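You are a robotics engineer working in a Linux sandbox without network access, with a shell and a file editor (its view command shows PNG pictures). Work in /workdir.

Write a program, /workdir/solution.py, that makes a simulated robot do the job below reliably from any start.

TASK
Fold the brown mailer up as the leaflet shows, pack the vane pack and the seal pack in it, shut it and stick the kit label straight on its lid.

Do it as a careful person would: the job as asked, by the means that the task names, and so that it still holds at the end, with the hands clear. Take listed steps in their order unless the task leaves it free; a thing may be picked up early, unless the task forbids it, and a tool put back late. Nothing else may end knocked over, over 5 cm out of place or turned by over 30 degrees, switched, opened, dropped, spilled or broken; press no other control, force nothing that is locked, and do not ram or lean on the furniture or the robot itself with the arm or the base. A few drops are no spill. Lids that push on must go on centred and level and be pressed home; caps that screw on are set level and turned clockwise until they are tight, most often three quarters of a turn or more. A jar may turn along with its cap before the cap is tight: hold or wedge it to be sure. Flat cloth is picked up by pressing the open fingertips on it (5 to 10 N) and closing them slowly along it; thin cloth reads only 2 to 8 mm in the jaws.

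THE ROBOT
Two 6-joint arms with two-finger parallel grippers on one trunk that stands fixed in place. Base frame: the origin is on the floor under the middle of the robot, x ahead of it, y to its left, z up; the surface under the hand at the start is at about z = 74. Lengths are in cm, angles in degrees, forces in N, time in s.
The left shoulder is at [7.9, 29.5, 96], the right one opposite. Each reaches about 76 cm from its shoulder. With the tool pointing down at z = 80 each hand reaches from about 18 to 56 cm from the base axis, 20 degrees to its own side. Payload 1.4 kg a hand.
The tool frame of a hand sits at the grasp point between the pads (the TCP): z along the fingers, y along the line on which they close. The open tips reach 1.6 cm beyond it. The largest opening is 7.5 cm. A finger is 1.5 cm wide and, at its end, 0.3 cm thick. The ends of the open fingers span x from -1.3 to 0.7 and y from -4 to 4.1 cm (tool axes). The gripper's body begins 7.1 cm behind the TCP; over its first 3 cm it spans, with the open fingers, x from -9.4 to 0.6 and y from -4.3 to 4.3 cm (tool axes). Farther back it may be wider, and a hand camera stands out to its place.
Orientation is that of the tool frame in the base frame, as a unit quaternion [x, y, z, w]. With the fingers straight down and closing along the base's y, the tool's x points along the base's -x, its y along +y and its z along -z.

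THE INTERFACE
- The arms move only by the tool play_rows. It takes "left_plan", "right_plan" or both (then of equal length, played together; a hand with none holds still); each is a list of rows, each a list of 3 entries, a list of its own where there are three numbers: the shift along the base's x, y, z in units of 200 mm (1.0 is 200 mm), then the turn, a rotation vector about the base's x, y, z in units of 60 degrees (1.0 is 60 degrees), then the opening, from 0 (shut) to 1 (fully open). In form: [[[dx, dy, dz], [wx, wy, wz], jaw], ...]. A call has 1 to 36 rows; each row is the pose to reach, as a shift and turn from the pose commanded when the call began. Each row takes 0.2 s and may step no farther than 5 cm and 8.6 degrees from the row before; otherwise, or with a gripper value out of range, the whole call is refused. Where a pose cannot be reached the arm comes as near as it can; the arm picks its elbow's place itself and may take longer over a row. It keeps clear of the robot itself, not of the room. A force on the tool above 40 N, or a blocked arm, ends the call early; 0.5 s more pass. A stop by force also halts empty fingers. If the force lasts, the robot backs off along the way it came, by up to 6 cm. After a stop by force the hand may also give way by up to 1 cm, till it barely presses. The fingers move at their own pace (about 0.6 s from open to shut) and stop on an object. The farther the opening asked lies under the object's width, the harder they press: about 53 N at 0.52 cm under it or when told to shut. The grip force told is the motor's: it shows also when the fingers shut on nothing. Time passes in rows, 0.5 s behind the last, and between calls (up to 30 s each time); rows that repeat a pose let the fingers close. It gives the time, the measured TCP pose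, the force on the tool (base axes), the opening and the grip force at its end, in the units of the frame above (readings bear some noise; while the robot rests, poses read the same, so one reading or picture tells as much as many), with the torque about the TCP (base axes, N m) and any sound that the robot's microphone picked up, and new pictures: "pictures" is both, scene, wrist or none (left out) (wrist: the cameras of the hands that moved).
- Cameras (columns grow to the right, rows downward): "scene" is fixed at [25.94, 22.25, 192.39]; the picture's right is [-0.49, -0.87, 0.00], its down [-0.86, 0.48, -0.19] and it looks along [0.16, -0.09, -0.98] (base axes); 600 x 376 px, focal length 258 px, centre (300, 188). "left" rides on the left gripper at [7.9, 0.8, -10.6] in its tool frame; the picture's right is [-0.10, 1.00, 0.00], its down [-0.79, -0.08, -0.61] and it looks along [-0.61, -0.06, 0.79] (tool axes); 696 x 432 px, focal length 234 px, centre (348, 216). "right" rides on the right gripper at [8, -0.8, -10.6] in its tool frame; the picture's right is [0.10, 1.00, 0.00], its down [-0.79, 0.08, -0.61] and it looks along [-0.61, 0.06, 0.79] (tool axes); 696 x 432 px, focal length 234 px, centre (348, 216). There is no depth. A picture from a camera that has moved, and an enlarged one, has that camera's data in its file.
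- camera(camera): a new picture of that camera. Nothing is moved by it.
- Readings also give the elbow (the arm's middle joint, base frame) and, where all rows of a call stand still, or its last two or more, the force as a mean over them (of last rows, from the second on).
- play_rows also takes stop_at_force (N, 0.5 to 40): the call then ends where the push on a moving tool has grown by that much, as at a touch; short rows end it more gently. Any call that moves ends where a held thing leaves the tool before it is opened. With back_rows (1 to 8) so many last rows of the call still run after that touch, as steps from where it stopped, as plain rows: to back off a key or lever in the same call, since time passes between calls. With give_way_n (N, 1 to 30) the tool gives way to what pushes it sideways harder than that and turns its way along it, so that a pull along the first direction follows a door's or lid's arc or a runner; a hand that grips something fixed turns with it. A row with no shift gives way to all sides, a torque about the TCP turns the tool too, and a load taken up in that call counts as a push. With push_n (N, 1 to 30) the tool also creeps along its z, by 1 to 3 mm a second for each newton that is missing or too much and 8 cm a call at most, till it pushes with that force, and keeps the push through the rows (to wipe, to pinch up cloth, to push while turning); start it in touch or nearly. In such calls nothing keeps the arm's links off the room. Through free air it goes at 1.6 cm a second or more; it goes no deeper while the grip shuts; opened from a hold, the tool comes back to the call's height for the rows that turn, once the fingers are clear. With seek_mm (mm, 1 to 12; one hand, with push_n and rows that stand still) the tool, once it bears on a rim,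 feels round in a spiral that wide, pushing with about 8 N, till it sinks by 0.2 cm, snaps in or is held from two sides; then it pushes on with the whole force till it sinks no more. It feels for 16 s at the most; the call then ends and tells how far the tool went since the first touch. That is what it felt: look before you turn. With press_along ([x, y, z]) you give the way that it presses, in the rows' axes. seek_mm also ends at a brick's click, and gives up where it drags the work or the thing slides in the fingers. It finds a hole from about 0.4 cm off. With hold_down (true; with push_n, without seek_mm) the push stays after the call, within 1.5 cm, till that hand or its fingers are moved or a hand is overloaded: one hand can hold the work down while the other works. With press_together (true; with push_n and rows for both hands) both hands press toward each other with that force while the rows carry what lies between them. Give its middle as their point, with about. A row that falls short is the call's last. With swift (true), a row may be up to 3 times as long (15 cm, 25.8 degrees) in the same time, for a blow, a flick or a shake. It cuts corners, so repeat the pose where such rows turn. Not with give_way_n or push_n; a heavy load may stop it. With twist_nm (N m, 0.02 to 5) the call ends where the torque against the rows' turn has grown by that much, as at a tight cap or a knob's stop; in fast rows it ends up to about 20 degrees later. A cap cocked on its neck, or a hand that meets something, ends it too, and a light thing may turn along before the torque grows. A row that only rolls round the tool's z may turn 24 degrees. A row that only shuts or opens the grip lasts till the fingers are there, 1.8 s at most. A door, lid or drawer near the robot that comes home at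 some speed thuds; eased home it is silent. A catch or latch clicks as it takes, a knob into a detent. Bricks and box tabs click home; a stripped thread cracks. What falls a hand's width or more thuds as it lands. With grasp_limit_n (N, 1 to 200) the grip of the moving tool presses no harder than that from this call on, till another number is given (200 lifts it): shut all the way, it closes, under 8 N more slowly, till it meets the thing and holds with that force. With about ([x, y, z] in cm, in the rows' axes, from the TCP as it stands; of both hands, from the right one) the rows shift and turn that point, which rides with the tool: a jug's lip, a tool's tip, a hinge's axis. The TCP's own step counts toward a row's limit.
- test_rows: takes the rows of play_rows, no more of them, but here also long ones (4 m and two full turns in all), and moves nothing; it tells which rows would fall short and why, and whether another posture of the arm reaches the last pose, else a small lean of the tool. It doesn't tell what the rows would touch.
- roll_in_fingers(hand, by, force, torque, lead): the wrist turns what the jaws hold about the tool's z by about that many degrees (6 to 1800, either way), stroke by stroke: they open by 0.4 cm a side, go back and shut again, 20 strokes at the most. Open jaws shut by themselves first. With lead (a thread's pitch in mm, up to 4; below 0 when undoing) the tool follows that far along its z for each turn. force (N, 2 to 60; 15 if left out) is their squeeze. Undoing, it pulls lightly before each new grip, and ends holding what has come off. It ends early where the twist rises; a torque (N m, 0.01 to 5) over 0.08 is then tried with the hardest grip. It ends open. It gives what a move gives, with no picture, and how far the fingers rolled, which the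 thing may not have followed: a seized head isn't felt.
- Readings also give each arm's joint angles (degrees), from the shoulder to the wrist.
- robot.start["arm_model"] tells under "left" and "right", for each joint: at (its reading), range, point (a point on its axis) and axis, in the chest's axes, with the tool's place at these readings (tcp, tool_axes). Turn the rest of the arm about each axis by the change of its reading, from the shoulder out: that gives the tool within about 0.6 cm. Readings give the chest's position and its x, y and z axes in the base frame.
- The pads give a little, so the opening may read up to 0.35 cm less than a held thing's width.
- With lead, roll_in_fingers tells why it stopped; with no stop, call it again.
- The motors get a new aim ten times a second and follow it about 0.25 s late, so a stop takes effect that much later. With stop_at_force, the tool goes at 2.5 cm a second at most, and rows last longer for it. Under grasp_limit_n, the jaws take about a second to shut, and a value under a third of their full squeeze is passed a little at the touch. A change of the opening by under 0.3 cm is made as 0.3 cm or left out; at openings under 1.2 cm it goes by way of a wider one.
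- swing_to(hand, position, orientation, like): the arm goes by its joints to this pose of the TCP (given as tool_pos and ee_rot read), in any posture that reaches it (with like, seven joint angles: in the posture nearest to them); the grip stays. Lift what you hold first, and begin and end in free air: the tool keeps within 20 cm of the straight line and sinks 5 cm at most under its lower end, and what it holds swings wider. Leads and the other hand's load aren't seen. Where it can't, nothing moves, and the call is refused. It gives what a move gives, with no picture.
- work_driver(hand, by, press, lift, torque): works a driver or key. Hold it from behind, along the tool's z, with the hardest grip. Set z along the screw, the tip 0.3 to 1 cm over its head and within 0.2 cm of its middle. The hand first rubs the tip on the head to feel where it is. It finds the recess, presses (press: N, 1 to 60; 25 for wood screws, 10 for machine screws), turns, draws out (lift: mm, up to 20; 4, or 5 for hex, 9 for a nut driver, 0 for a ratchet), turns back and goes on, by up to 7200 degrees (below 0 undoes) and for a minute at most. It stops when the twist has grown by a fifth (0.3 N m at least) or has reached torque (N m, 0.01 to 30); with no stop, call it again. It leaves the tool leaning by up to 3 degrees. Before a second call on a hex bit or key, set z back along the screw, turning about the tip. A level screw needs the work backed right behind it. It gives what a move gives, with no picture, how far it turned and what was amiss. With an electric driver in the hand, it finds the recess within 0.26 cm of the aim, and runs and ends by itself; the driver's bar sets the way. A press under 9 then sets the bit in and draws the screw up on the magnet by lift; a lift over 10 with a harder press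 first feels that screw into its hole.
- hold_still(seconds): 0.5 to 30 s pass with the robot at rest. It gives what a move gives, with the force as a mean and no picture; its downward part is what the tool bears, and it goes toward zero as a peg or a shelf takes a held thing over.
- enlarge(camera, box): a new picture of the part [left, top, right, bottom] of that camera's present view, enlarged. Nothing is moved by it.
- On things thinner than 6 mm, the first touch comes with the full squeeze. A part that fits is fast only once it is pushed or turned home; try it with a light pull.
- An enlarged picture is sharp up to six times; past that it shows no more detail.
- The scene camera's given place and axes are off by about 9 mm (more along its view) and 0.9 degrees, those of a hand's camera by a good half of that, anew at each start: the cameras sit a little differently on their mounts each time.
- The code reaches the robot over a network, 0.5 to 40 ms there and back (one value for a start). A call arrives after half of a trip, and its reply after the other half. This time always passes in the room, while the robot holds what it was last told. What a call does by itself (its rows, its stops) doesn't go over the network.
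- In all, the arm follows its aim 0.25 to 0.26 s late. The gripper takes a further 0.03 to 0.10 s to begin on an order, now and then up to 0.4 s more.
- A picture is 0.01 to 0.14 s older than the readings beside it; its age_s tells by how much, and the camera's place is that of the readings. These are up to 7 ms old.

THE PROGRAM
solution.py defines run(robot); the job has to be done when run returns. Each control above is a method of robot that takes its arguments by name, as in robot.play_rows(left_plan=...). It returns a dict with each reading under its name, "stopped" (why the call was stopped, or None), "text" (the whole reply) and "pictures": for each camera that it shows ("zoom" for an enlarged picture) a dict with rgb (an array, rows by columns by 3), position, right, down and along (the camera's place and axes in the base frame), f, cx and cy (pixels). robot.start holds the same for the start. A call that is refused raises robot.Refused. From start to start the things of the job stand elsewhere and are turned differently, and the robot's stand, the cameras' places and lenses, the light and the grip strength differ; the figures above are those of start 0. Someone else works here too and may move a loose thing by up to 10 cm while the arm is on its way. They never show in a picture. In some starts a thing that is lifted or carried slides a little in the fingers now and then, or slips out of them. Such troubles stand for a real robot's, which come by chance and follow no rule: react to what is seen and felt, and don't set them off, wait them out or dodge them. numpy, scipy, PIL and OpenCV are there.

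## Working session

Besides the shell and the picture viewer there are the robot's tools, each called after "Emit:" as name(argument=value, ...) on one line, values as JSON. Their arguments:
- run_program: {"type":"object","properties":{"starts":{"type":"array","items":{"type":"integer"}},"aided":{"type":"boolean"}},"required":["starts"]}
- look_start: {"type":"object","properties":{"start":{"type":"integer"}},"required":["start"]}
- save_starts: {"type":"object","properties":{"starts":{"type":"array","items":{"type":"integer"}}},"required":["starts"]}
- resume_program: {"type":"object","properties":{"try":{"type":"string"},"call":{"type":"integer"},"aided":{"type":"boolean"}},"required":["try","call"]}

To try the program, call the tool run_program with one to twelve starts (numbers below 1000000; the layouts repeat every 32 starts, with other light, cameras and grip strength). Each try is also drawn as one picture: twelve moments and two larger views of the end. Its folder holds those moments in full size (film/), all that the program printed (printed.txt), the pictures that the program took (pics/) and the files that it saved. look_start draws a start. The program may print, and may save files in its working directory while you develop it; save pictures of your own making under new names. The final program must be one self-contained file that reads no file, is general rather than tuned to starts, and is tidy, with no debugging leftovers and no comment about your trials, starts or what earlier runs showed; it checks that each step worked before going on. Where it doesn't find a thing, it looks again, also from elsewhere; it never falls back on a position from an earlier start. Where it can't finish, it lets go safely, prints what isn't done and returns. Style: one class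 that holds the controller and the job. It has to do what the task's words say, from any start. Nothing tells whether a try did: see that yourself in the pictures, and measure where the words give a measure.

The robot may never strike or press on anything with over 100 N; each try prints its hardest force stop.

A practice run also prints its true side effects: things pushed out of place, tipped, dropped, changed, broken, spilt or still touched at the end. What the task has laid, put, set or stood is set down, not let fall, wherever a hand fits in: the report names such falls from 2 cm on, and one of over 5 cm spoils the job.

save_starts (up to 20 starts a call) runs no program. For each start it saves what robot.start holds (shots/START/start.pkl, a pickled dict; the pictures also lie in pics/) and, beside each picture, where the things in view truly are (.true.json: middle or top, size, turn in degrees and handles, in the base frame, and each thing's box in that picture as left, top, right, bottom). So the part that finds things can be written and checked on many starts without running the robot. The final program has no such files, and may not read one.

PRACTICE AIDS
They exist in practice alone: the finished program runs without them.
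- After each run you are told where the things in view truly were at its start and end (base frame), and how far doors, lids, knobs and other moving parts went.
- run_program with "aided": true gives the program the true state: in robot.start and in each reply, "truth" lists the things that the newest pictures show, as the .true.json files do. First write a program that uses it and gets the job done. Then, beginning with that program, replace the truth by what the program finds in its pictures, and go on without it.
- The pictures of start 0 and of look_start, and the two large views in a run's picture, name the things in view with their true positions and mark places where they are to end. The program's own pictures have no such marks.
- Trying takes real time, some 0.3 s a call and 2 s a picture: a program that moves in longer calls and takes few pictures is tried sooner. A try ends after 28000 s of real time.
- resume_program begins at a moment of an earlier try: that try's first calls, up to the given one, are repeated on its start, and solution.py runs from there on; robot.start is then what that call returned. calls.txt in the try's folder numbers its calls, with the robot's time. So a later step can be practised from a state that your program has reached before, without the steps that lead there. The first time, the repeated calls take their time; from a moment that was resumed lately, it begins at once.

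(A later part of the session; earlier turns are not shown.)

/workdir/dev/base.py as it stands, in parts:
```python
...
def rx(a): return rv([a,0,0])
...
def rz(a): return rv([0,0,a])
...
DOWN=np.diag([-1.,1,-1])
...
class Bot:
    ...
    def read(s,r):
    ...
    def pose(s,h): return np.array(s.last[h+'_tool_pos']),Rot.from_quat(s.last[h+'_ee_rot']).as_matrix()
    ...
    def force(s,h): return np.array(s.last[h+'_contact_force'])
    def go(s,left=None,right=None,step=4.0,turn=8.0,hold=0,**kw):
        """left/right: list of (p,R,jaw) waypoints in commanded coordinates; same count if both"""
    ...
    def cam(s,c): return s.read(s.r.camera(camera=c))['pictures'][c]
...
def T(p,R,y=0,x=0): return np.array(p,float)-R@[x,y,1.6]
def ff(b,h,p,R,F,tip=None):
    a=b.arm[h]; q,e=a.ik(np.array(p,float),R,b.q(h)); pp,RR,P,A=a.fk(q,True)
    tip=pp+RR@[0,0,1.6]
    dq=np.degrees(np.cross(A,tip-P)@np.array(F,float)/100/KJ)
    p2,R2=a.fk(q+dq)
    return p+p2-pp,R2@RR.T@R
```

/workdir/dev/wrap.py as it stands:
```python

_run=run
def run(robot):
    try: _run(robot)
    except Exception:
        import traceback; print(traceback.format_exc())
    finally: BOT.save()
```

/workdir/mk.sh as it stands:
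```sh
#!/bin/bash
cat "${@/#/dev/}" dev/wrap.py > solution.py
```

```bash
cd /workdir; for r in 008 009 010 011 012; do echo == $r; cat runs/${r}_*/out.txt runs/${r}_*/printed.txt 2>/dev/null | grep -v '>>' | cut -c1-170 | head -32; done
```

```text
== 008
tilt 25 0.6 z0 0.4409087879357685
  11.4 push 21.5 -0.3 r p [ 38.08 -22.89  76.48] e [ 0.31 -1.51  0.21] [-2.85 -0.32 -0.66] F [-1.1 -4.7  3.2] w 4.53 q [  1.  38. 110.  31.  68.   2.]
bw=0 fw=0 lbe=0 lfe=0 low=0 lwt=-0 rbe=0 rfe=-0 riw=-0 row=0 rwt=-0 [38.9, -1.4, 74.1] [-3.2  5.2 15.8]
  12.3 push 20.5 -0.3 r p [ 38.05 -22.72  76.43] e [ 0.22 -2.34  0.16] [-4.27  0.24 -1.59] F [ 0.6 -8.6  7.1] w 4.53 q [  2.  38. 110.  31.  69.   4.]
bw=0 fw=0 lbe=0 lfe=0 low=0 lwt=-0 rbe=0 rfe=-0 riw=-0 row=0 rwt=-0 [38.9, -1.4, 74.1] [-2.7  5.3 15.3]
  13.3 push 20.5 0.3 r p [ 38.05 -22.73  76.46] e [ 0.22 -2.35 -0.41] [-4.38  0.21 -1.48] F [ 1.  -8.   2.3] w 4.55 q [  2.  38. 110.  31.  70.   4.]
bw=0 fw=0 lbe=0 lfe=0 low=0 lwt=-0 rbe=0 rfe=-0 riw=-0 row=0 rwt=-0 [38.9, -1.4, 74.1] [-3.7  6.2 16.3]
  14.1 push 20.5 0.7 r p [ 37.82 -22.7   76.51] e [-0.01 -2.32 -0.76] [-4.83  0.3  -1.34] F [ 0.7 -7.6 -3.7] w 4.55 q [  2.  37. 111.  31.  70.   4.]
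bw=0 fw=0 lbe=0 lfe=0 low=0 lwt=-0 rbe=0 rfe=-0 riw=-0 row=0 rwt=-0 [38.9, -1.4, 74.1] [-2.4  5.6 15.6]
  14.9 push 20.5 1.2 r p [ 37.53 -21.08  77.25] e [-0.3  -0.7  -0.52] [-1.46  0.42  0.21] F [-0.1 -0.2 -0.8] w 4.51 q [  4.  36. 111.  32.  66.   4.]
bw=0 fw=0 lbe=0 lfe=0 low=0 lwt=-0 rbe=0 rfe=-0 riw=0 row=0 rwt=0 [38.9, -1.4, 74.1] [-2.   5.7 16.2]
  15.8 push 20.5 2 r p [ 37.72 -20.73  78.18] e [-0.11 -0.35 -0.39] [-0.87  0.    0.  ] F [ 0.1 -0.5 -1.1] w 4.51 q [  4.  35. 111.  33.  66.   4.]
bw=0 fw=0 lbe=0 lfe=0 low=0 lwt=-0 rbe=0 rfe=-0 riw=0 row=0 rwt=0 [38.9, -1.4, 74.1] [-2.5  5.4 15.4]
bw=0 fw=0 lbe=0 lfe=0 liw=-0 low=0 lwt=-0 rfe=-0 riw=0 row=0 rwt=0 [38.9, -1.4, 74.1]
tilt 50 0.6 z0 0.7607761103897985
  21.8 push 21.5 -0.3 r p [ 38.34 -23.98  77.29] e [ 0.57 -1.56  0.27] [-1.84 -0.51 -1.63] F [ 0.7 -8.   3.9] w 4.51 q [-10.  46. 105.  38.  42. -13.]
bw=0 fw=0 lbe=0 lfe=0 low=0 lwt=-0 rbe=0 rfe=-0 riw=0 row=0 rwt=0 [38.9, -1.4, 74.1] [-2.8  5.2 14.7]
  22.8 push 20.5 -0.3 r p [ 38.34 -23.83  77.25] e [ 0.51 -2.41  0.23] [-3.33 -0.06 -2.05] F [ -2.8 -10.6   7.6] w 4.53 q [-10.  45. 106.  36.  44. -11.]
bw=0 fw=0 lbe=0 lfe=0 low=0 lwt=-0 rbe=0 rfe=-0 riw=0 row=0 rwt=0 [38.9, -1.4, 74.1] [-1.8  4.5 15.4]
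  23.7 push 20.5 0.3 r p [ 38.33 -23.81  77.29] e [ 0.5  -2.39 -0.33] [-3.69 -0.1  -1.95] F [  2.2 -10.1   3.2] w 4.53 q [ -9.  45. 106.  36.  44. -11.]
bw=0 fw=0 lbe=0 lfe=0 low=0 lwt=-0 rbe=0 rfe=-0 riw=0 row=0 rwt=0 [38.9, -1.4, 74.1] [-1.3  5.8 15.4]
  24.5 push 20.5 0.7 r p [ 38.25 -23.76  77.32] e [ 0.42 -2.34 -0.7 ] [-4.46 -0.09 -1.43] F [ 1.2 -9.3  1.2] w 4.55 q [ -9.  45. 106.  37.  45. -11.]
bw=0 fw=0 lbe=0 lfe=0 low=0 lwt=-0 rbe=0 rfe=-0 riw=0 row=0 rwt=0 [38.9, -1.4, 74.1] [-3.1  5.8 15.4]
  25.2 push 20.5 1.2 r p [ 38.04 -23.73  77.4 ] e [ 0.21 -2.31 -1.12] [-5.08 -0.03 -1.03] F [-0.7 -6.4 -0.1] w 4.55 q [ -9.  44. 107.  37.  46. -11.]
bw=0 fw=0 lbe=0 lfe=0 low=0 lwt=-0 rbe=0 rfe=-0 riw=0 row=0 rwt=0 [38.9, -1.4, 74.1] [-3.3  6.  15.9]
  26.2 push 20.5 2 r p [ 37.9  -22.05  78.85] e [ 0.07 -0.63 -0.47] [-1.33 -0.1  -0.05] F [ 1.6 -1.7 -1.4] w 4.51 q [ -7.  43. 107.  38.  42. -11.]
bw=0 fw=0 lbe=0 lfe=0 low=0 lwt=-0 rbe=0 rfe=-0 riw=-0 row=0 rwt=-0 [38.9, -1.4, 74.1] [-2.2  4.3 14.4]
bw=0 fw=0 lbe=0 lfe=0 liw=-0 low=0 lwt=-0 rfe=-0 riw=-0 row=0 rwt=-0 [38.9, -1.4, 74.1]
== 009
  10.9 y 3 0.6 d0.7 z0=0.02 r p [ 37.57 -22.37  75.83] e [-0.15 -0.66  0.34] [-1.28  0.23  0.12] F [-1.6 -2.1  1.4] w 4.51 q [ 11.  38. 109.  34.  88.  11.]
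  12.8    lift r p [ 37.66 -22.09  77.15] e [-0.06 -0.38 -0.39] [-1.05  0.24 -0.22] F [ 4.4  1.  -3.5] w 4.51 q [ 12.  36. 108.  36.  88.  12.]
    bw=0 fw=0 lbe=0 lfe=0 low=0 lwt=-0 rbe=0 rfe=0 riw=0 row=0 rwt=-0 [38.9, -1.4, 74.1]
  17.7 y 3 0.6 d1.5 z0=0.03 r p [ 37.66 -21.94  75.89] e [-0.1  -1.03  0.39] [-1.97  0.11  0.12] F [-1.6 -2.6  2.1] w 4.51 q [ 12.  38. 108.  34.  89.  12.]
  19.7    lift r p [ 37.73 -21.31  77.19] e [-0.03 -0.4  -0.36] [-1.05 -0.    0.11] F [ 1.2 -0.4 -1.9] w 4.51 q [ 13.  36. 107.  36.  88.  12.]
    bw=0 fw=0 lbe=0 lfe=0 low=0 lwt=-0 rbe=0 rfe=0 riw=0 row=0 rwt=-0 [38.9, -1.4, 74.1]
  24.6 y 12 0.6 d0.7 z0=0.02 r p [ 37.68 -22.59  76.03] e [-0.04 -0.59  0.23] [-1.22  0.1   0.13] F [-4.5 -2.9  1.8] w 4.53 q [  7.  37. 110.  32.  79.   7.]
  26.6    lift r p [ 37.61 -22.33  77.38] e [-0.11 -0.33 -0.47] [-1.09  0.1   0.13] F [ 1.9 -0.3 -1.3] w 4.51 q [  7.  35. 110.  34.  79.   7.]
    bw=0 fw=0 lbe=0 lfe=0 low=0 lwt=-0 rbe=0 rfe=0 riw=0 row=0 rwt=-0 [38.9, -1.4, 74.1]
  31.5 y 12 0.6 d1.5 z0=0.03 r p [ 37.66 -22.49  75.99] e [-0.1  -1.29  0.18] [-2.48  0.02 -0.23] F [-2.1 -4.7  1. ] w 4.53 q [  8.  37. 110.  32.  81.   8.]
  33.4    lift r p [ 37.73 -21.66  77.49] e [-0.03 -0.46 -0.37] [-1.09 -0.13  0.1 ] F [ 2.6 -0.5 -1.9] w 4.51 q [  8.  35. 109.  34.  79.   8.]
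    bw=0 fw=0 lbe=0 lfe=0 low=0 lwt=-0 rbe=0 rfe=0 riw=1 row=0 rwt=1 [38.9, -1.4, 74.1]
  40.4 x 0 0 d0.7 z0=-0.27 r p [ 37.67 -25.99  75.41] e [-0.05 -1.62  0.33] [-2.84  0.24 -0.49] F [ 1.  -5.   4.4] w 0.0 q [  1.  30. 123.  27.  93.  91.]
  42.3    lift r p [ 37.62 -25.13  76.64] e [-0.1  -0.76 -0.49] [-1.94  0.32 -0.  ] F [-0.4 -2.2 -1.1] w 0.0 q [  2.  28. 122.  30.  92.  92.]
    bw=0 fw=0 lbe=0 lfe=0 low=0 lwt=-0 rbe=0 rfe=0 riw=2 row=4 rwt=2 [38.9, -1.4, 74.1]
  47.4 x 0 0 d1.5 z0=-0.27 r p [ 37.84 -25.14  75.38] e [ 0.08 -1.57  0.3 ] [-3.16 -0.08 -0.41] F [-1.7 -5.5  7.1] w 0.0 q [  2.  30. 123.  27.  93.  93.]
  49.4    lift r p [ 37.84 -25.08  76.59] e [ 0.08 -1.51 -0.54] [-3.08  0.16 -0.81] F [-0.1 -4.1 -1.6] w 0.0 q [  3.  29. 122.  30.  93.  93.]
    bw=0 fw=0 lbe=0 lfe=0 low=0 lwt=-0 rbe=0 rfe=0 riw=2 row=4 rwt=2 [38.9, -1.4, 74.1]
  54.1 x 8 0 d0.7 z0=-0.04 r p [ 37.72 -25.32  75.48] e [-0.   -0.73  0.26] [-1.68  0.49 -0.05] F [-0.1 -1.8  1. ] w 0.0 q [ -3.  32. 122.  26.  84.  87.]
  56.0    lift r p [ 37.59 -25.11  76.94] e [-0.13 -0.52 -0.33] [-1.02  0.34 -0.22] F [-0.1 -1.2 -1.1] w 0.0 q [ -3.  29. 122.  29.  83.  88.]
    bw=0 fw=0 lbe=0 lfe=0 low=0 lwt=-0 rbe=0 rfe=0 riw=1 row=1 rwt=1 [38.9, -1.4, 74.1]
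  61.0 x 8 0 d1.5 z0=-0.05 r p [ 37.78 -25.28  75.46] e [ 0.02 -1.49  0.25] [-1.92  0.3  -0.87] F [-2.  -7.   5.9] w 0.0 q [ -3.  32. 123.  26.  84.  88.]
  62.9    lift r p [ 37.76 -25.21  76.56] e [-0.   -1.42 -0.7 ] [-3.06  0.32 -1.03] F [-0.3 -3.4 -1.8] w 0.0 q [ -2.  30. 122.  28.  85.  89.]
    bw=0 fw=0 lbe=0 lfe=0 low=0 lwt=-0 rbe=0 rfe=0 riw=2 row=4 rwt=2 [38.9, -1.5, 74.1]
  69.9 y 15 0 d0.7 z0=0.03 r p [ 37.79 -26.18  75.61] e [ 0.07 -1.9   0.28] [-3.29  0.14 -0.21] F [ 0.3 -6.3  6.5] w 0.0 q [  1.  38. 110.  32.  78.   1.]
  71.8    lift r p [ 37.39 -25.01  76.85] e [-0.33 -0.73 -0.53] [-2.03  0.55  0.19] F [ 0.7 -1.4 -3.1] w 0.0 q [  2.  36. 110.  34.  77.   2.]
    bw=0 fw=0 lbe=0 lfe=0 low=0 lwt=-0 rbe=0 rfe=0 riw=2 row=4 rwt=2 [38.9, -1.5, 74.1]
  76.8 y 15 0 d1.5 z0=0.06 r p [ 37.87 -25.01  75.62] e [ 0.11 -1.53  0.26] [-2.48  0.14 -0.21] F [-1.4 -5.7  3.5] w 0.0 q [  2.  38. 110.  32.  78.   2.]
  78.7    lift r p [ 37.84 -24.96  76.76] e [ 0.08 -1.48 -0.65] [-2.94 -0.11 -0.01] F [-0.2 -4.4 -2.3] w 0.0 q [  2.  36. 110.  33.  78.   2.]
    bw=0 fw=0 lbe=0 lfe=0 low=0 lwt=-0 rbe=0 rfe=0 riw=2 row=3 rwt=2 [38.9, -1.5, 74.1]
== 010
  12.3 z0=-0.04 r p [26.11 -6.99 75.54] e [-0.88 -0.18  0.28] [ 0.09  1.93 -0.07] F [-3.8 -1.6  2.4] w 0.0 q [ 59.  30. 125.  18. 101. -31.]
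  15.4 lift r p [27.63 -6.81 78.29] e [-0.31  0.05 -0.27] [ 0.26  0.79 -0.13] F [ 0.9  4.3 -3.3] w 0.0 q [ 57.  26. 122.  23. 102. -33.]
  fw 0.0 -0.0 [39.3, -2.3, 74.1] 0
== 011
  14.4 z0=4.41 r p [27.81 -7.44 84.61] e [ 0.78 -0.98  4.91] [  1.05   0.54 -17.79] F [-1.3  0.1 -1.6] w 0.0 q [ 57.  18. 117.  42.  97. -61.]
  17.5 lift r p [28.66 -7.43 83.25] e [ 0.71 -0.92  4.81] [  0.74   0.67 -17.91] F [-0.7  0.1 -1.7] w 0.0 q [ 55.  21. 116.  40.  97. -62.]
  fw -0.0 -0.0 [38.9, -1.4, 74.1] 0
== 012
  13.8 z0=4.48 r p [27.83 -7.38 84.63] e [ 0.8  -0.92  4.86] [  1.11   0.64 -18.14] F [-1.  -0.4 -2.5] w 0.0 q [ 56.  18. 116.  43.  97. -60.]
  17.2 lift r p [28.66 -7.52 83.25] e [ 0.71 -1.01  4.81] [  0.96   0.58 -18.15] F [-1.  -2.4 -1.1] w 0.0 q [ 55.  20. 117.  40.  97. -62.]
  fw -0.0 -0.0 [38.9, -1.4, 74.1] 0
```

```bash
cd /workdir; cat > dev/e7.py <<'EOF'
def run(robot):
    b=Bot(robot)
    m=b.truth['brown mailer']; c=np.array(m['centre']); c[2]=74; B=rz(m['yaw'])
    W=lambda x,y,z: c+B@[x,y,z]
    RL=rx(-25)@DOWN
    b.go(left=(T(W(1,0,2),RL),RL,0))
    b.go(left=(T(W(1,0,0),RL),RL,0),step=0.5)
    b.go(left=(*ff(b,'left',T(W(1,0,0.3),RL),RL,[0,0,-18]),0),step=0.5)
    def edge():
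        a=np.radians(np.cumsum([b.truth[n]['now'] for n in ('right outer wall','right wall top','right inner wall')]))
        return np.sin(a)@[6.5,.7,6.3]
    for kind,tilt,g,F in (('y',0,0,6),('y',-10,0,6),('y',10,0,6),('y',3,0.9,6),('x',0,0,6),('y',0,0,3),('y',0,0,10),('y',10,0.9,6)):
        RR=rx(tilt)@rz(-3)@DOWN if kind=='y' else rx(tilt)@rz(-93)@DOWN
        oy=-3.75*g if g else (0.3 if kind=='y' else 0); ox=0.6 if kind=='x' else 0
        def P(x,z,f=0):
            p=T(W(x,0,z),RR,oy,ox)
            return (*ff(b,'right',p,RR,B@[-f,0,0]),g)
        tip=lambda:B.T@(b.pose('right')[0]+b.pose('right')[1]@[ox,oy,1.6]-c)
        b.go(right=P(22,2)); b.go(right=P(22,-0.8),step=.5); b.go(right=P(22,1.5)); b.go(right=P(24.5,1.5))
        b.go(right=P(24.5,-0.6),step=.5)
        z0=tip()[2]
        b.go(right=[P(23.3,z0-.3),P(23.3,z0-.3,F)],step=0.5,pictures='wrist')
        print(kind,tilt,g,F,f'z0={z0:.2f}',b.truth['brown mailer']['centre'])
        s=''
        for z in (None,0,.25,.5,.75,1.0,1.5,2.2,3):
            if z is not None: b.go(right=P(23.3-z*z/20,z0+z,F),pictures='wrist')
            t=tip(); s+=f' [{t[0]:.2f} {t[2]-z0:.2f} {edge():.2f}]'
        print(s)
        b.go(right=[P(25,3)])
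EOF
./mk.sh base.py e7.py
```

```text
(no output)
```

Emit:
run_program(starts=[5], aided=true)

```text
start 5: the program ran to its end; ended at 131 s after 123 calls; force stops 0; side effects: sk box is still touched; picture: runs/020_start5/film.png
truly, at the start (base frame, cm): brown mailer middle [38.9, -1.4, 74.1], turned -93.0 degrees; vane pack middle [37.3, 35.7, 74.9], turned -81.0 degrees; brown mailer inside top [39.3, -1.4, 74.3], turned -93.0 degrees; seal pack middle [53.7, 22.4, 74.8], turned 74.0 degrees; kit label middle [55.7, -31.2, 81.5], turned -119.0 degrees; brown mailer right front ear middle [29.1, -13.2, 74.1], turned to -0.0 degrees (shut 90.0, open 0.0); brown mailer right outer wall middle [38.3, -14.4, 74.1], turned to 0.0 degrees (shut 90.0, open 0.0); brown mailer right wall top middle [38.2, -18.0, 74.1], turned to 0.0 degrees (shut 90.0, open 0.0); brown mailer front wall middle [29.6, -0.9, 74.1], turned to 0.0 degrees (shut 90.0, open 0.0); brown mailer right inner wall middle [38.0, -21.5, 74.1], turned to 0.0 degrees (shut 90.0, open 0.0); brown mailer right back ear middle [47.6, -14.0, 74.1], turned to 0.0 degrees (shut 90.0, open 0.0); brown mailer back wall middle [48.3, -1.8, 74.1], turned to -0.0 degrees (shut 90.0, open 0.0); brown mailer left front ear middle [30.2, 11.3, 74.1], turned to -0.0 degrees (shut 90.0, open 0.0); brown mailer left outer wall middle [39.5, 11.7, 74.1], turned to 0.0 degrees (shut 90.0, open 0.0); brown mailer right lid wing middle [57.1, -13.3, 74.1], turned to 0.0 degrees (shut 90.0, open 0.0); brown mailer lid middle [57.5, -2.2, 74.1], turned to -0.0 degrees (shut 90.0, open 0.0)
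truly, at the end (base frame, cm): brown mailer middle [38.9, -1.3, 74.1], turned -93.0 degrees; vane pack middle [37.3, 35.7, 74.9], turned -81.0 degrees; brown mailer inside top [39.3, -1.3, 74.3], turned -93.0 degrees; seal pack middle [53.7, 22.4, 74.8], turned 74.0 degrees; kit label middle [55.7, -31.2, 81.5], turned -119.0 degrees; brown mailer right inner wall middle [38.0, -21.5, 74.2], turned to 0.3 degrees (shut 90.0, open 0.0); brown mailer right wall top middle [38.1, -18.0, 74.2], turned to 0.2 degrees (shut 90.0, open 0.0); brown mailer back wall middle [48.3, -1.7, 74.1], turned to 0.0 degrees (shut 90.0, open 0.0); brown mailer right outer wall middle [38.3, -14.4, 74.1], turned to 0.0 degrees (shut 90.0, open 0.0); brown mailer front wall middle [29.5, -0.9, 74.2], turned to 0.0 degrees (shut 90.0, open 0.0); brown mailer left outer wall middle [39.5, 11.8, 74.2], turned to 0.0 degrees (shut 90.0, open 0.0); brown mailer left back ear middle [48.7, 10.5, 74.1], turned to 0.0 degrees (shut 90.0, open 0.0); brown mailer right front ear middle [29.1, -13.1, 74.2], turned to 0.0 degrees (shut 90.0, open 0.0); brown mailer right back ear middle [47.6, -14.0, 74.2], turned to 0.0 degrees (shut 90.0, open 0.0); brown mailer left front ear middle [30.2, 11.3, 74.2], turned to 0.0 degrees (shut 90.0, open 0.0); brown mailer left wall top middle [39.6, 15.4, 74.2], turned to -0.0 degrees (shut 90.0, open 0.0)
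truly, parts that move: brown mailer right front ear turns from 90 (shut) to 0 (open) degrees: -0 at the start, -0 to -0 on the way, 0 at the end; brown mailer right outer wall turns from 90 (shut) to 0 (open) degrees: 0 at the start, 0 to 5.8 on the way, 0 at the end; brown mailer right wall top turns from 90 (shut) to 0 (open) degrees: 0 at the start, -0.1 to 10 on the way, 0.2 at the end; brown mailer front wall turns from 90 (shut) to 0 (open) degrees: 0 at the start, 0 to 0 on the way, 0 at the end; brown mailer right inner wall turns from 90 (shut) to 0 (open) degrees: 0 at the start, 0 to 9.9 on the way, 0.3 at the end; brown mailer right back ear turns from 90 (shut) to 0 (open) degrees: 0 at the start, 0 to 0 on the way, 0 at the end; brown mailer back wall turns from 90 (shut) to 0 (open) degrees: -0 at the start, -0 to -0 on the way, 0 at the end; brown mailer left front ear turns from 90 (shut) to 0 (open) degrees: -0 at the start, -0 to -0 on the way, 0 at the end
```

```bash
cd /workdir; R=$(ls -d runs/* | tail -1); cat $R/out.txt
```

```text
y 0 0 6 z0=-0.06 [38.9, -1.4, 74.1]
 [22.94 0.00 0.00] [22.96 0.03 0.00] [22.97 0.04 0.00] [22.98 0.10 0.05] [22.96 0.30 0.25] [22.94 0.60 0.53] [22.89 1.06 1.03] [22.78 1.91 1.83] [22.61 2.85 2.74]
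y -10 0 6 z0=-0.06 [38.9, -1.4, 74.1]
 [23.04 0.00 0.00] [23.06 0.03 0.00] [23.06 0.13 0.08] [23.05 0.21 0.19] [23.04 0.40 0.36] [23.02 0.74 0.67] [22.97 1.25 1.23] [22.87 1.91 1.87] [22.66 2.79 2.73]
y 10 0 6 z0=0.04 [38.9, -1.3, 74.1]
 [22.82 0.06 0.00] [22.83 0.09 0.00] [22.83 0.10 0.02] [22.83 0.37 0.27] [22.82 0.55 0.44] [22.80 0.72 0.52] [21.31 1.51 0.24] [21.20 2.24 0.24] [21.10 3.04 0.24]
y 3 0.9 6 z0=-0.04 [38.9, -1.3, 74.1]
 [23.03 0.04 0.00] [23.02 0.10 0.00] [23.05 0.08 0.02] [23.03 0.26 0.19] [23.02 0.47 0.42] [23.03 0.72 0.66] [22.99 1.20 1.15] [22.87 2.01 1.92] [22.70 2.83 2.75]
x 0 0 6 z0=-0.27 [38.9, -1.3, 74.1]
 [23.06 0.08 0.00] [23.07 0.07 0.00] [23.07 0.11 0.00] [23.08 0.26 0.21] [23.07 0.52 0.45] [23.06 0.83 0.77] [21.81 1.66 0.34] [21.39 2.45 0.34] [21.25 3.21 0.34]
y 0 0 3 z0=-0.07 [38.9, -1.3, 74.1]
 [23.24 0.10 0.00] [23.00 0.10 0.00] [23.01 0.09 0.00] [23.00 0.15 0.05] [22.99 0.50 0.39] [22.98 0.65 0.53] [22.52 1.34 0.28] [22.33 1.97 0.28] [22.07 2.77 0.28]
y 0 0 10 z0=-0.05 [38.9, -1.3, 74.1]
 [22.81 0.05 0.00] [22.82 0.06 0.00] [22.82 0.07 0.00] [22.83 0.35 0.30] [22.79 0.59 0.48] [22.78 0.84 0.77] [22.75 1.32 1.27] [22.61 2.07 2.00] [22.34 2.95 2.90]
y 10 0.9 6 z0=-0.02 [38.9, -1.3, 74.1]
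 [22.96 0.09 -0.01] [22.95 0.11 -0.01] [22.96 0.12 -0.01] [22.97 0.22 0.11] [22.96 0.48 0.40] [22.96 0.73 0.66] [22.94 1.20 1.08] [22.83 1.97 1.85] [21.12 2.79 0.06]
```

```bash
cd /workdir; cat > dev/e6.py <<'EOF'
def run(robot):
    b=Bot(robot)
    m=b.truth['brown mailer']; c=np.array(m['centre']); c[2]=74; B=rz(m['yaw'])
    W=lambda x,y,z: c+B@[x,y,z]
    RL=rx(-25)@DOWN
    b.go(left=(T(W(-1,0,2),RL),RL,0))
    b.go(left=(T(W(-1,0,0),RL),RL,0),step=0.5)
    b.go(left=(*ff(b,'left',T(W(-1,0,0.3),RL),RL,[0,0,-18]),0),step=0.5)
    def show(tag):
        b.cam('scene'); t=b.truth; p,R=b.pose('right')
        print(f'{b.last["clock"]:.0f}',tag,B.T@(p+R@[0,0,1.6]-c),b.force('right'),[t[n]['now'] if n in b.seen else None for n in ('right outer wall','right wall top','right inner wall')],t['brown mailer']['centre'],t['brown mailer']['tilt'],t['brown mailer']['yaw'])
    def P(x,z,t=0,f=0,a=0): 
        R=rx(t)@rz(-3)@DOWN
        return (*ff(b,'right',T(W(x,0,z),R,0.3,0),R,B@[-f*np.cos(np.radians(a)),0,-f*np.sin(np.radians(a))]),0)
    b.go(right=P(24.5,2,-5))
    b.go(right=P(24.5,-0.8,-5),step=.5)
    b.go(right=[P(23.1,-.4,-5),P(23.1,-.4,-5,7)],step=0.5)
    show('push')
    for z,x,t in ((1.5,23,-8),(3,22.6,-15),(4.5,21.8,-22),(6,20.5,-30)):
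        b.go(right=P(x,z,t,6,z*4),step=.5); show('lift')
    b.go(right=[P(23,4,-10),P(25,3,0)],step=1); show('rel')
    b.go(right=[P(25,1,25),P(25,-.5,25),P(21,-.5,25)],step=.5); show('wedge')
    if b.truth['right inner wall']['now']<1: return
    b.go(right=[P(19,1,45),P(15.5,1,45)],step=1); show('under')
    A=lambda a,r=5,t=40:P(9.8+r*np.cos(np.radians(a))+.15*np.sin(np.radians(a)),r*np.sin(np.radians(a)),t)
    for a in (30,45,60,90,120,150):
        b.go(right=[A(t) for t in np.arange(15,a+1,15)],step=1); show(f'{a}')
        b.go(right=[A(t) for t in np.arange(a,14,-15)]+[P(16,1,40)],step=1); show('rel')
    b.read(robot.hold_still(seconds=20)); show('20s')
EOF
./mk.sh base.py e6.py
```

```text
(no output)
```

Emit:
run_program(starts=[5], aided=true)

```text
start 5: the program ran to its end; ended at 26 s after 19 calls; force stops 0; side effects: sk box is still touched; sk box right inner is still touched; picture: runs/021_start5/film.png
truly, at the start (base frame, cm): brown mailer middle [38.9, -1.4, 74.1], turned -93.0 degrees; vane pack middle [37.3, 35.7, 74.9], turned -81.0 degrees; brown mailer inside top [39.3, -1.4, 74.3], turned -93.0 degrees; seal pack middle [53.7, 22.4, 74.8], turned 74.0 degrees; kit label middle [55.7, -31.2, 81.5], turned -119.0 degrees; brown mailer right front ear middle [29.1, -13.2, 74.1], turned to -0.0 degrees (shut 90.0, open 0.0); brown mailer right outer wall middle [38.3, -14.4, 74.1], turned to 0.0 degrees (shut 90.0, open 0.0); brown mailer right wall top middle [38.2, -18.0, 74.1], turned to 0.0 degrees (shut 90.0, open 0.0); brown mailer front wall middle [29.6, -0.9, 74.1], turned to 0.0 degrees (shut 90.0, open 0.0); brown mailer right inner wall middle [38.0, -21.5, 74.1], turned to 0.0 degrees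 (shut 90.0, open 0.0); brown mailer right back ear middle [47.6, -14.0, 74.1], turned to 0.0 degrees (shut 90.0, open 0.0); brown mailer back wall middle [48.3, -1.8, 74.1], turned to -0.0 degrees (shut 90.0, open 0.0); brown mailer left front ear middle [30.2, 11.3, 74.1], turned to -0.0 degrees (shut 90.0, open 0.0); brown mailer left outer wall middle [39.5, 11.7, 74.1], turned to 0.0 degrees (shut 90.0, open 0.0); brown mailer right lid wing middle [57.1, -13.3, 74.1], turned to 0.0 degrees (shut 90.0, open 0.0); brown mailer lid middle [57.5, -2.2, 74.1], turned to -0.0 degrees (shut 90.0, open 0.0)
truly, at the end (base frame, cm): brown mailer middle [38.9, -1.3, 74.1], turned -93.0 degrees; vane pack middle [37.3, 35.7, 74.9], turned -81.0 degrees; brown mailer inside top [39.3, -1.4, 74.3], turned -93.0 degrees; seal pack middle [53.7, 22.4, 74.8], turned 74.0 degrees; kit label middle [55.7, -31.2, 81.5], turned -119.0 degrees; brown mailer right inner wall middle [38.0, -21.5, 74.5], turned to -1.1 degrees (shut 90.0, open 0.0); brown mailer right wall top middle [38.2, -18.0, 74.2], turned to 5.9 degrees (shut 90.0, open 0.0); brown mailer back wall middle [48.3, -1.8, 74.1], turned to 0.0 degrees (shut 90.0, open 0.0); brown mailer left outer wall middle [39.5, 11.7, 74.1], turned to 0.0 degrees (shut 90.0, open 0.0); brown mailer front wall middle [29.5, -0.9, 74.2], turned to 0.0 degrees (shut 90.0, open 0.0); brown mailer right outer wall middle [38.3, -14.4, 74.1], turned to -0.0 degrees (shut 90.0, open 0.0); brown mailer left back ear middle [48.7, 10.5, 74.1], turned to 0.0 degrees (shut 90.0, open 0.0); brown mailer left front ear middle [30.2, 11.3, 74.2], turned to 0.0 degrees (shut 90.0, open 0.0); brown mailer left wall top middle [39.7, 15.3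, 74.2], turned to -0.0 degrees (shut 90.0, open 0.0); brown mailer right back ear middle [47.6, -14.0, 74.2], turned to 0.0 degrees (shut 90.0, open 0.0); brown mailer right front ear middle [29.1, -13.2, 74.2], turned to 0.0 degrees (shut 90.0, open 0.0)
truly, parts that move: brown mailer right front ear turns from 90 (shut) to 0 (open) degrees: -0 at the start, -0 to -0 on the way, 0 at the end; brown mailer right outer wall turns from 90 (shut) to 0 (open) degrees: 0 at the start, 0 to 6.7 on the way, -0 at the end; brown mailer right wall top turns from 90 (shut) to 0 (open) degrees: 0 at the start, 0 to 14.2 on the way, 5.9 at the end; brown mailer front wall turns from 90 (shut) to 0 (open) degrees: 0 at the start, 0 to 0 on the way, 0 at the end; brown mailer right inner wall turns from 90 (shut) to 0 (open) degrees: 0 at the start, -1.1 to 13.7 on the way, -1.1 at the end; brown mailer right back ear turns from 90 (shut) to 0 (open) degrees: 0 at the start, 0 to 0 on the way, 0 at the end; brown mailer back wall turns from 90 (shut) to 0 (open) degrees: -0 at the start, -0 to -0 on the way, 0 at the end; brown mailer left front ear turns from 90 (shut) to 0 (open) degrees: -0 at the start, -0 to -0 on the way, 0 at the end
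```

```bash
cd /workdir; R=$(ls -d runs/* | tail -1); cat $R/out.txt
```

```text
14 push [23.29  0.1  -0.  ] [ 0.1 -6.1  2.2] [0.0, -0.0, 0.0] [38.9, -1.4, 74.1] 0 -93.0
16 lift [23.28  0.12  1.15] [ 0.9 -6.3 -1.5] [2.0, 2.9, 2.8] [38.9, -1.4, 74.1] 0 -93.0
17 lift [22.91  0.13  2.9 ] [-6.  -7.8  1.6] [4.0, 8.7, 8.5] [38.9, -1.4, 74.1] 0 -93.0
18 lift [22.2   0.15  4.7 ] [-3.5 -6.7  0.8] [6.7, 14.2, 13.7] [38.9, -1.3, 74.1] 0 -93.0
20 lift [18.56  0.63  5.39] [-0.8 -0.3  0.2] [0.0, 6.0, -1.1] [38.9, -1.3, 74.1] 0 -93.0
22 rel [25.34 -0.1   2.85] [ 1.7  1.3 -0.6] [0.0, 6.0, -1.1] [38.9, -1.3, 74.1] 0 -93.0
26 wedge [22.96  0.42  0.14] [ 0.3 -6.4  6.7] [-0.0, 5.9, -1.1] [38.9, -1.3, 74.1] 0 -93.0
```

```bash
cd /workdir; python - <<'EOF'
s=open('dev/e6.py').read()
s=s.replace("((1.5,23,-8),(3,22.6,-15),(4.5,21.8,-22),(6,20.5,-30)):","((3,22.6,-15),(4,22.2,-20),(2,22.9,-10),(1,23.2,-5)):")
s=s.replace("b.go(right=[P(23,4,-10),P(25,3,0)],step=1); show('rel')","b.go(right=[P(24.5,1,-5)],step=.5); show('rel')")
s=s.replace("""    b.go(right=[P(25,1,25),P(25,-.5,25),P(21,-.5,25)],step=.5); show('wedge')
    if b.truth['right inner wall']['now']<1: return
    b.go(right=[P(19,1,45),P(15.5,1,45)],step=1); show('under')
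""","""    b.go(right=[P(25,1.5,40),P(25,-.2,40),P(22.5,-.2,40,3)],step=.5); show('wedge')
    b.go(right=[P(22,3,45,3)],step=.5); show('wedge up')
    b.go(right=[P(20.5,5,50,3)],step=.5); show('wedge up')
    if b.truth['right wall top']['now']<8: return
    b.go(right=[P(18,4,50)],step=1); show('under')
    b.go(right=[P(15.5,1.5,50)],step=1); show('under')
""")
open('dev/e6.py','w').write(s)
EOF
./mk.sh base.py e6.py
```

```text
(no output)
```

Emit:
run_program(starts=[5], aided=true)

```text
start 5: the program ran to its end; ended at 86 s after 53 calls; force stops 0; side effects: sk box is still touched; picture: runs/022_start5/film.png
truly, at the start (base frame, cm): brown mailer middle [38.9, -1.4, 74.1], turned -93.0 degrees; vane pack middle [37.3, 35.7, 74.9], turned -81.0 degrees; brown mailer inside top [39.3, -1.4, 74.3], turned -93.0 degrees; seal pack middle [53.7, 22.4, 74.8], turned 74.0 degrees; kit label middle [55.7, -31.2, 81.5], turned -119.0 degrees; brown mailer right front ear middle [29.1, -13.2, 74.1], turned to -0.0 degrees (shut 90.0, open 0.0); brown mailer right outer wall middle [38.3, -14.4, 74.1], turned to 0.0 degrees (shut 90.0, open 0.0); brown mailer right wall top middle [38.2, -18.0, 74.1], turned to 0.0 degrees (shut 90.0, open 0.0); brown mailer front wall middle [29.6, -0.9, 74.1], turned to 0.0 degrees (shut 90.0, open 0.0); brown mailer right inner wall middle [38.0, -21.5, 74.1], turned to 0.0 degrees (shut 90.0, open 0.0); brown mailer right back ear middle [47.6, -14.0, 74.1], turned to 0.0 degrees (shut 90.0, open 0.0); brown mailer back wall middle [48.3, -1.8, 74.1], turned to -0.0 degrees (shut 90.0, open 0.0); brown mailer left front ear middle [30.2, 11.3, 74.1], turned to -0.0 degrees (shut 90.0, open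 0.0); brown mailer left outer wall middle [39.5, 11.7, 74.1], turned to 0.0 degrees (shut 90.0, open 0.0); brown mailer right lid wing middle [57.1, -13.3, 74.1], turned to 0.0 degrees (shut 90.0, open 0.0); brown mailer lid middle [57.5, -2.2, 74.1], turned to -0.0 degrees (shut 90.0, open 0.0)
truly, at the end (base frame, cm): brown mailer middle [38.9, -1.3, 74.1], turned -93.0 degrees; vane pack middle [37.3, 35.7, 74.9], turned -81.0 degrees; brown mailer inside top [39.3, -1.3, 74.3], turned -93.0 degrees; seal pack middle [53.7, 22.4, 74.8], turned 74.0 degrees; kit label middle [55.7, -31.2, 81.5], turned -119.0 degrees; brown mailer right outer wall middle [38.4, -12.1, 77.3], turned to 71.7 degrees (shut 90.0, open 0.0); brown mailer right wall top middle [38.4, -13.2, 80.7], turned to 7.1 degrees (shut 90.0, open 0.0); brown mailer back wall middle [48.3, -1.7, 74.1], turned to 0.0 degrees (shut 90.0, open 0.0); brown mailer right inner wall middle [38.4, -13.6, 84.2], turned to 4.2 degrees (shut 90.0, open 0.0); brown mailer left outer wall middle [39.5, 11.8, 74.2], turned to 0.1 degrees (shut 90.0, open 0.0); brown mailer right front ear middle [29.1, -13.1, 74.2], turned to 0.0 degrees (shut 90.0, open 0.0); brown mailer front wall middle [29.5, -0.9, 74.1], turned to 0.0 degrees (shut 90.0, open 0.0); brown mailer right back ear middle [47.6, -13.9, 74.2], turned to 0.0 degrees (shut 90.0, open 0.0); brown mailer left back ear middle [48.7, 10.6, 74.2], turned to 0.0 degrees (shut 90.0, open 0.0); brown mailer left front ear middle [30.2, 11.4, 74.2], turned to 0.0 degrees (shut 90.0, open 0.0); brown mailer left wall top middle [39.6, 15.4, 74.2], turned to -0.0 degrees (shut 90.0, open 0.0)
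truly, parts that move: brown mailer right front ear turns from 90 (shut) to 0 (open) degrees: -0 at the start, -0 to -0 on the way, 0 at the end; brown mailer right outer wall turns from 90 (shut) to 0 (open) degrees: 0 at the start, 0 to 140.4 on the way, 71.7 at the end; brown mailer right wall top turns from 90 (shut) to 0 (open) degrees: 0 at the start, -3.8 to 33.4 on the way, 7.1 at the end; brown mailer front wall turns from 90 (shut) to 0 (open) degrees: 0 at the start, 0 to 0.2 on the way, 0 at the end; brown mailer right inner wall turns from 90 (shut) to 0 (open) degrees: 0 at the start, -2.9 to 16.6 on the way, 4.2 at the end; brown mailer right back ear turns from 90 (shut) to 0 (open) degrees: 0 at the start, 0 to 0 on the way, 0 at the end; brown mailer back wall turns from 90 (shut) to 0 (open) degrees: -0 at the start, -0 to -0 on the way, 0 at the end; brown mailer left front ear turns from 90 (shut) to 0 (open) degrees: -0 at the start, -0 to -0 on the way, 0 at the end
```

```bash
cd /workdir; R=$(ls -d runs/* | tail -1); cat $R/out.txt
```

```text
14 push [23.29  0.04 -0.  ] [-1.9 -6.5  2. ] [0.0, -0.0, -0.0] [38.9, -1.4, 74.1] 0 -93.0
16 lift [22.98  0.09  2.8 ] [ 6.9 -5.  -1.9] [3.9, 8.1, 7.8] [38.9, -1.3, 74.1] 0 -93.0
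17 lift [22.49  0.11  4.16] [ 2.2 -5.   0.7] [6.4, 11.8, 11.5] [38.9, -1.3, 74.1] 0 -93.0
18 lift [23.04  0.07  2.06] [ 1.8 -3.4 -0.5] [1.0, 7.7, 7.8] [38.9, -1.3, 74.1] 0 -93.0
19 lift [23.23  0.02  1.04] [ 1.6 -2.6  1.2] [0.0, 4.3, 4.5] [38.9, -1.3, 74.1] 0 -93.0
21 rel [24.67 -0.24  0.81] [-2.9 -0.6 -0.9] [0.4, 0.8, 0.9] [38.9, -1.3, 74.1] 0 -93.0
25 wedge [22.9   0.29  0.39] [-3.7 -5.7  5.9] [0.8, 0.8, 0.9] [38.9, -1.3, 74.1] 0 -93.0
27 wedge up [22.77  0.24  2.15] [-2.4 -1.5  0.2] [4.7, 4.2, 3.8] [38.9, -1.3, 74.1] 0 -93.0
29 wedge up [21.19  0.29  4.51] [-1.4 -2.7 -0.9] [11.9, 11.1, 10.4] [38.9, -1.3, 74.1] 0 -93.0
30 under [19.42  0.16  3.71] [-1.3 -3.5  1.6] [2.6, 30.4, 16.6] [38.9, -1.3, 74.1] 0 -93.0
32 under [16.39  0.35  1.13] [ 5.9 -3.6 -1.7] [12.4, 30.8, 13.8] [38.9, -1.3, 74.1] 0 -93.0
33 30 [15.13  0.15  1.79] [ 1.5 -2.2 -1. ] [25.3, 33.4, 13.5] [38.9, -1.3, 74.1] 0 -93.0
34 rel [16.54  0.2   0.74] [-2.1 -0.3  1.5] [19.7, 30.4, 12.7] [38.9, -1.3, 74.1] 0 -93.0
36 45 [14.39  0.07  2.97] [ 1.8 -2.7 -1.3] [37.4, 25.5, 9.4] [38.9, -1.3, 74.1] 0 -93.0
38 rel [16.59  0.19  0.95] [-6.7  0.8  2.9] [22.2, 27.7, 11.4] [38.9, -1.3, 74.1] 0 -93.0
40 60 [13.65  0.06  3.78] [ 0.1 -5.5  1.4] [46.8, 18.6, 6.6] [38.9, -1.3, 74.1] 0 -93.0
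43 rel [16.42  0.18  1.09] [-1.5 -0.3  0.9] [23.8, 27.3, 11.1] [38.9, -1.3, 74.1] 0 -93.0
46 90 [11.13  0.09  5.12] [-4.5 -7.2  5.5] [75.3, -3.8, -2.9] [38.9, -1.3, 74.1] 0 -93.0
49 rel [16.22  0.11  1.4 ] [-2.9 -1.1  1. ] [29.3, 22.1, 12.9] [38.9, -1.3, 74.1] 0 -93.0
53 120 [ 8.22 -0.1   4.24] [ 3.7 -2.2 -0.5] [112.0, 4.2, 3.1] [38.9, -1.3, 74.1] 0 -93.0
57 rel [16.14  0.02  0.7 ] [ 2.2  1.3 -2. ] [54.5, 5.1, 3.3] [38.9, -1.3, 74.1] 0 -93.0
61 150 [ 6.59 -0.31  2.82] [-4.3 -5.4  4.8] [140.4, 7.1, 4.2] [38.9, -1.3, 74.1] 0 -93.0
66 rel [16.2   0.08  0.68] [-1.6  0.2  1. ] [71.7, 7.1, 4.2] [38.9, -1.3, 74.1] 0 -93.0
86 20s [16.21  0.1   0.67] [-1.3  0.5  1.3] [71.7, 7.1, 4.2] [38.9, -1.3, 74.1] 0 -93.0
```

```bash
cd /workdir; python - <<'EOF'
s=open('dev/e6.py').read()
i=s.index("    b.go(right=[P(18,4,50)]")
s=s[:i]+"""    b.go(right=[P(26,1,55)],step=1); show('free')
    A=lambda a,r=5,t=55:P(9.8+r*np.cos(np.radians(a))+.15*np.sin(np.radians(a)),r*np.sin(np.radians(a)),t)
    b.go(right=[P(26,0,55),P(23,0,55),P(20,2,55),P(16,1,55)],step=1); show('under')
    for a,wait in ((50,0),(70,0),(95,0),(95,20),(95,0),(120,0),(120,20),(150,0),(150,20),(175,0),(175,20)):
        t=lambda x:55 if x<80 else max(15,55-(x-80)*.5)
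        b.go(right=[A(x,5,t(x)) for x in list(np.arange(20,a,15))+[a]],step=1.5); show(f'{a} {wait}')
        if wait: b.read(robot.hold_still(seconds=wait)); show('waited')
        b.go(right=[A(x,5,t(x)) for x in np.arange(a,24,-15)]+[P(18,1,55),P(24,1,55)],step=1.5); show('   rel')
        b.go(right=P(16,1,55),step=2)
"""
open('dev/e6.py','w').write(s)
EOF
./mk.sh base.py e6.py
```

```text
(no output)
```

Emit:
run_program(starts=[5], aided=true)

```text
start 5: the program ran to its end; ended at 194 s after 90 calls; force stops 8, the hardest at 40 N; side effects: none; picture: runs/023_start5/film.png
truly, at the start (base frame, cm): brown mailer middle [38.9, -1.4, 74.1], turned -93.0 degrees; vane pack middle [37.3, 35.7, 74.9], turned -81.0 degrees; brown mailer inside top [39.3, -1.4, 74.3], turned -93.0 degrees; seal pack middle [53.7, 22.4, 74.8], turned 74.0 degrees; kit label middle [55.7, -31.2, 81.5], turned -119.0 degrees; brown mailer right front ear middle [29.1, -13.2, 74.1], turned to -0.0 degrees (shut 90.0, open 0.0); brown mailer right outer wall middle [38.3, -14.4, 74.1], turned to 0.0 degrees (shut 90.0, open 0.0); brown mailer right wall top middle [38.2, -18.0, 74.1], turned to 0.0 degrees (shut 90.0, open 0.0); brown mailer front wall middle [29.6, -0.9, 74.1], turned to 0.0 degrees (shut 90.0, open 0.0); brown mailer right inner wall middle [38.0, -21.5, 74.1], turned to 0.0 degrees (shut 90.0, open 0.0); brown mailer right back ear middle [47.6, -14.0, 74.1], turned to 0.0 degrees (shut 90.0, open 0.0); brown mailer back wall middle [48.3, -1.8, 74.1], turned to -0.0 degrees (shut 90.0, open 0.0); brown mailer left front ear middle [30.2, 11.3, 74.1], turned to -0.0 degrees (shut 90.0, open 0.0); brown mailer left outer wall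 middle [39.5, 11.7, 74.1], turned to 0.0 degrees (shut 90.0, open 0.0); brown mailer right lid wing middle [57.1, -13.3, 74.1], turned to 0.0 degrees (shut 90.0, open 0.0); brown mailer lid middle [57.5, -2.2, 74.1], turned to -0.0 degrees (shut 90.0, open 0.0)
truly, at the end (base frame, cm): brown mailer middle [40.3, 5.8, 74.2], turned -97.0 degrees; vane pack middle [37.3, 35.7, 74.9], turned -81.0 degrees; brown mailer inside top [40.7, 5.8, 74.3], turned -97.0 degrees; seal pack middle [53.9, 22.9, 74.8], turned 75.0 degrees; kit label middle [55.7, -31.2, 81.5], turned -119.0 degrees; brown mailer right inner wall middle [37.8, -14.3, 74.2], turned to 0.0 degrees (shut 90.0, open 0.0); brown mailer right wall top middle [38.2, -10.8, 74.2], turned to -0.0 degrees (shut 90.0, open 0.0); brown mailer right outer wall middle [38.7, -7.2, 74.2], turned to 0.0 degrees (shut 90.0, open 0.0); brown mailer back wall middle [49.6, 4.6, 74.2], turned to -0.0 degrees (shut 90.0, open 0.0); brown mailer front wall middle [31.0, 7.0, 74.2], turned to 0.0 degrees (shut 90.0, open 0.0); brown mailer right back ear middle [48.0, -7.5, 74.2], turned to 0.0 degrees (shut 90.0, open 0.0); brown mailer right front ear middle [29.6, -5.2, 74.2], turned to 0.1 degrees (shut 90.0, open 0.0); brown mailer left outer wall middle [41.9, 18.8, 74.2], turned to -0.0 degrees (shut 90.0, open 0.0); brown mailer left back ear middle [51.0, 16.8, 74.2], turned to 0.2 degrees (shut 90.0, open 0.0); brown mailer left front ear middle [32.6, 19.1, 74.2], turned to 0.0 degrees (shut 90.0, open 0.0); brown mailer lid middle [58.8, 3.5, 74.1], turned to 0.0 degrees (shut 90.0, open 0.0)
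truly, parts that move: brown mailer right front ear turns from 90 (shut) to 0 (open) degrees: -0 at the start, -0 to 0.1 on the way, 0.1 at the end; brown mailer right outer wall turns from 90 (shut) to 0 (open) degrees: 0 at the start, 0 to 11.4 on the way, 0 at the end; brown mailer right wall top turns from 90 (shut) to 0 (open) degrees: 0 at the start, -0.1 to 12 on the way, -0 at the end; brown mailer front wall turns from 90 (shut) to 0 (open) degrees: 0 at the start, 0 to 0 on the way, 0 at the end; brown mailer right inner wall turns from 90 (shut) to 0 (open) degrees: 0 at the start, 0 to 11.6 on the way, 0 at the end; brown mailer right back ear turns from 90 (shut) to 0 (open) degrees: 0 at the start, 0 to 0 on the way, 0 at the end; brown mailer back wall turns from 90 (shut) to 0 (open) degrees: -0 at the start, -0 to -0 on the way, -0 at the end; brown mailer left front ear turns from 90 (shut) to 0 (open) degrees: -0 at the start, -0 to -0 on the way, 0 at the end
```

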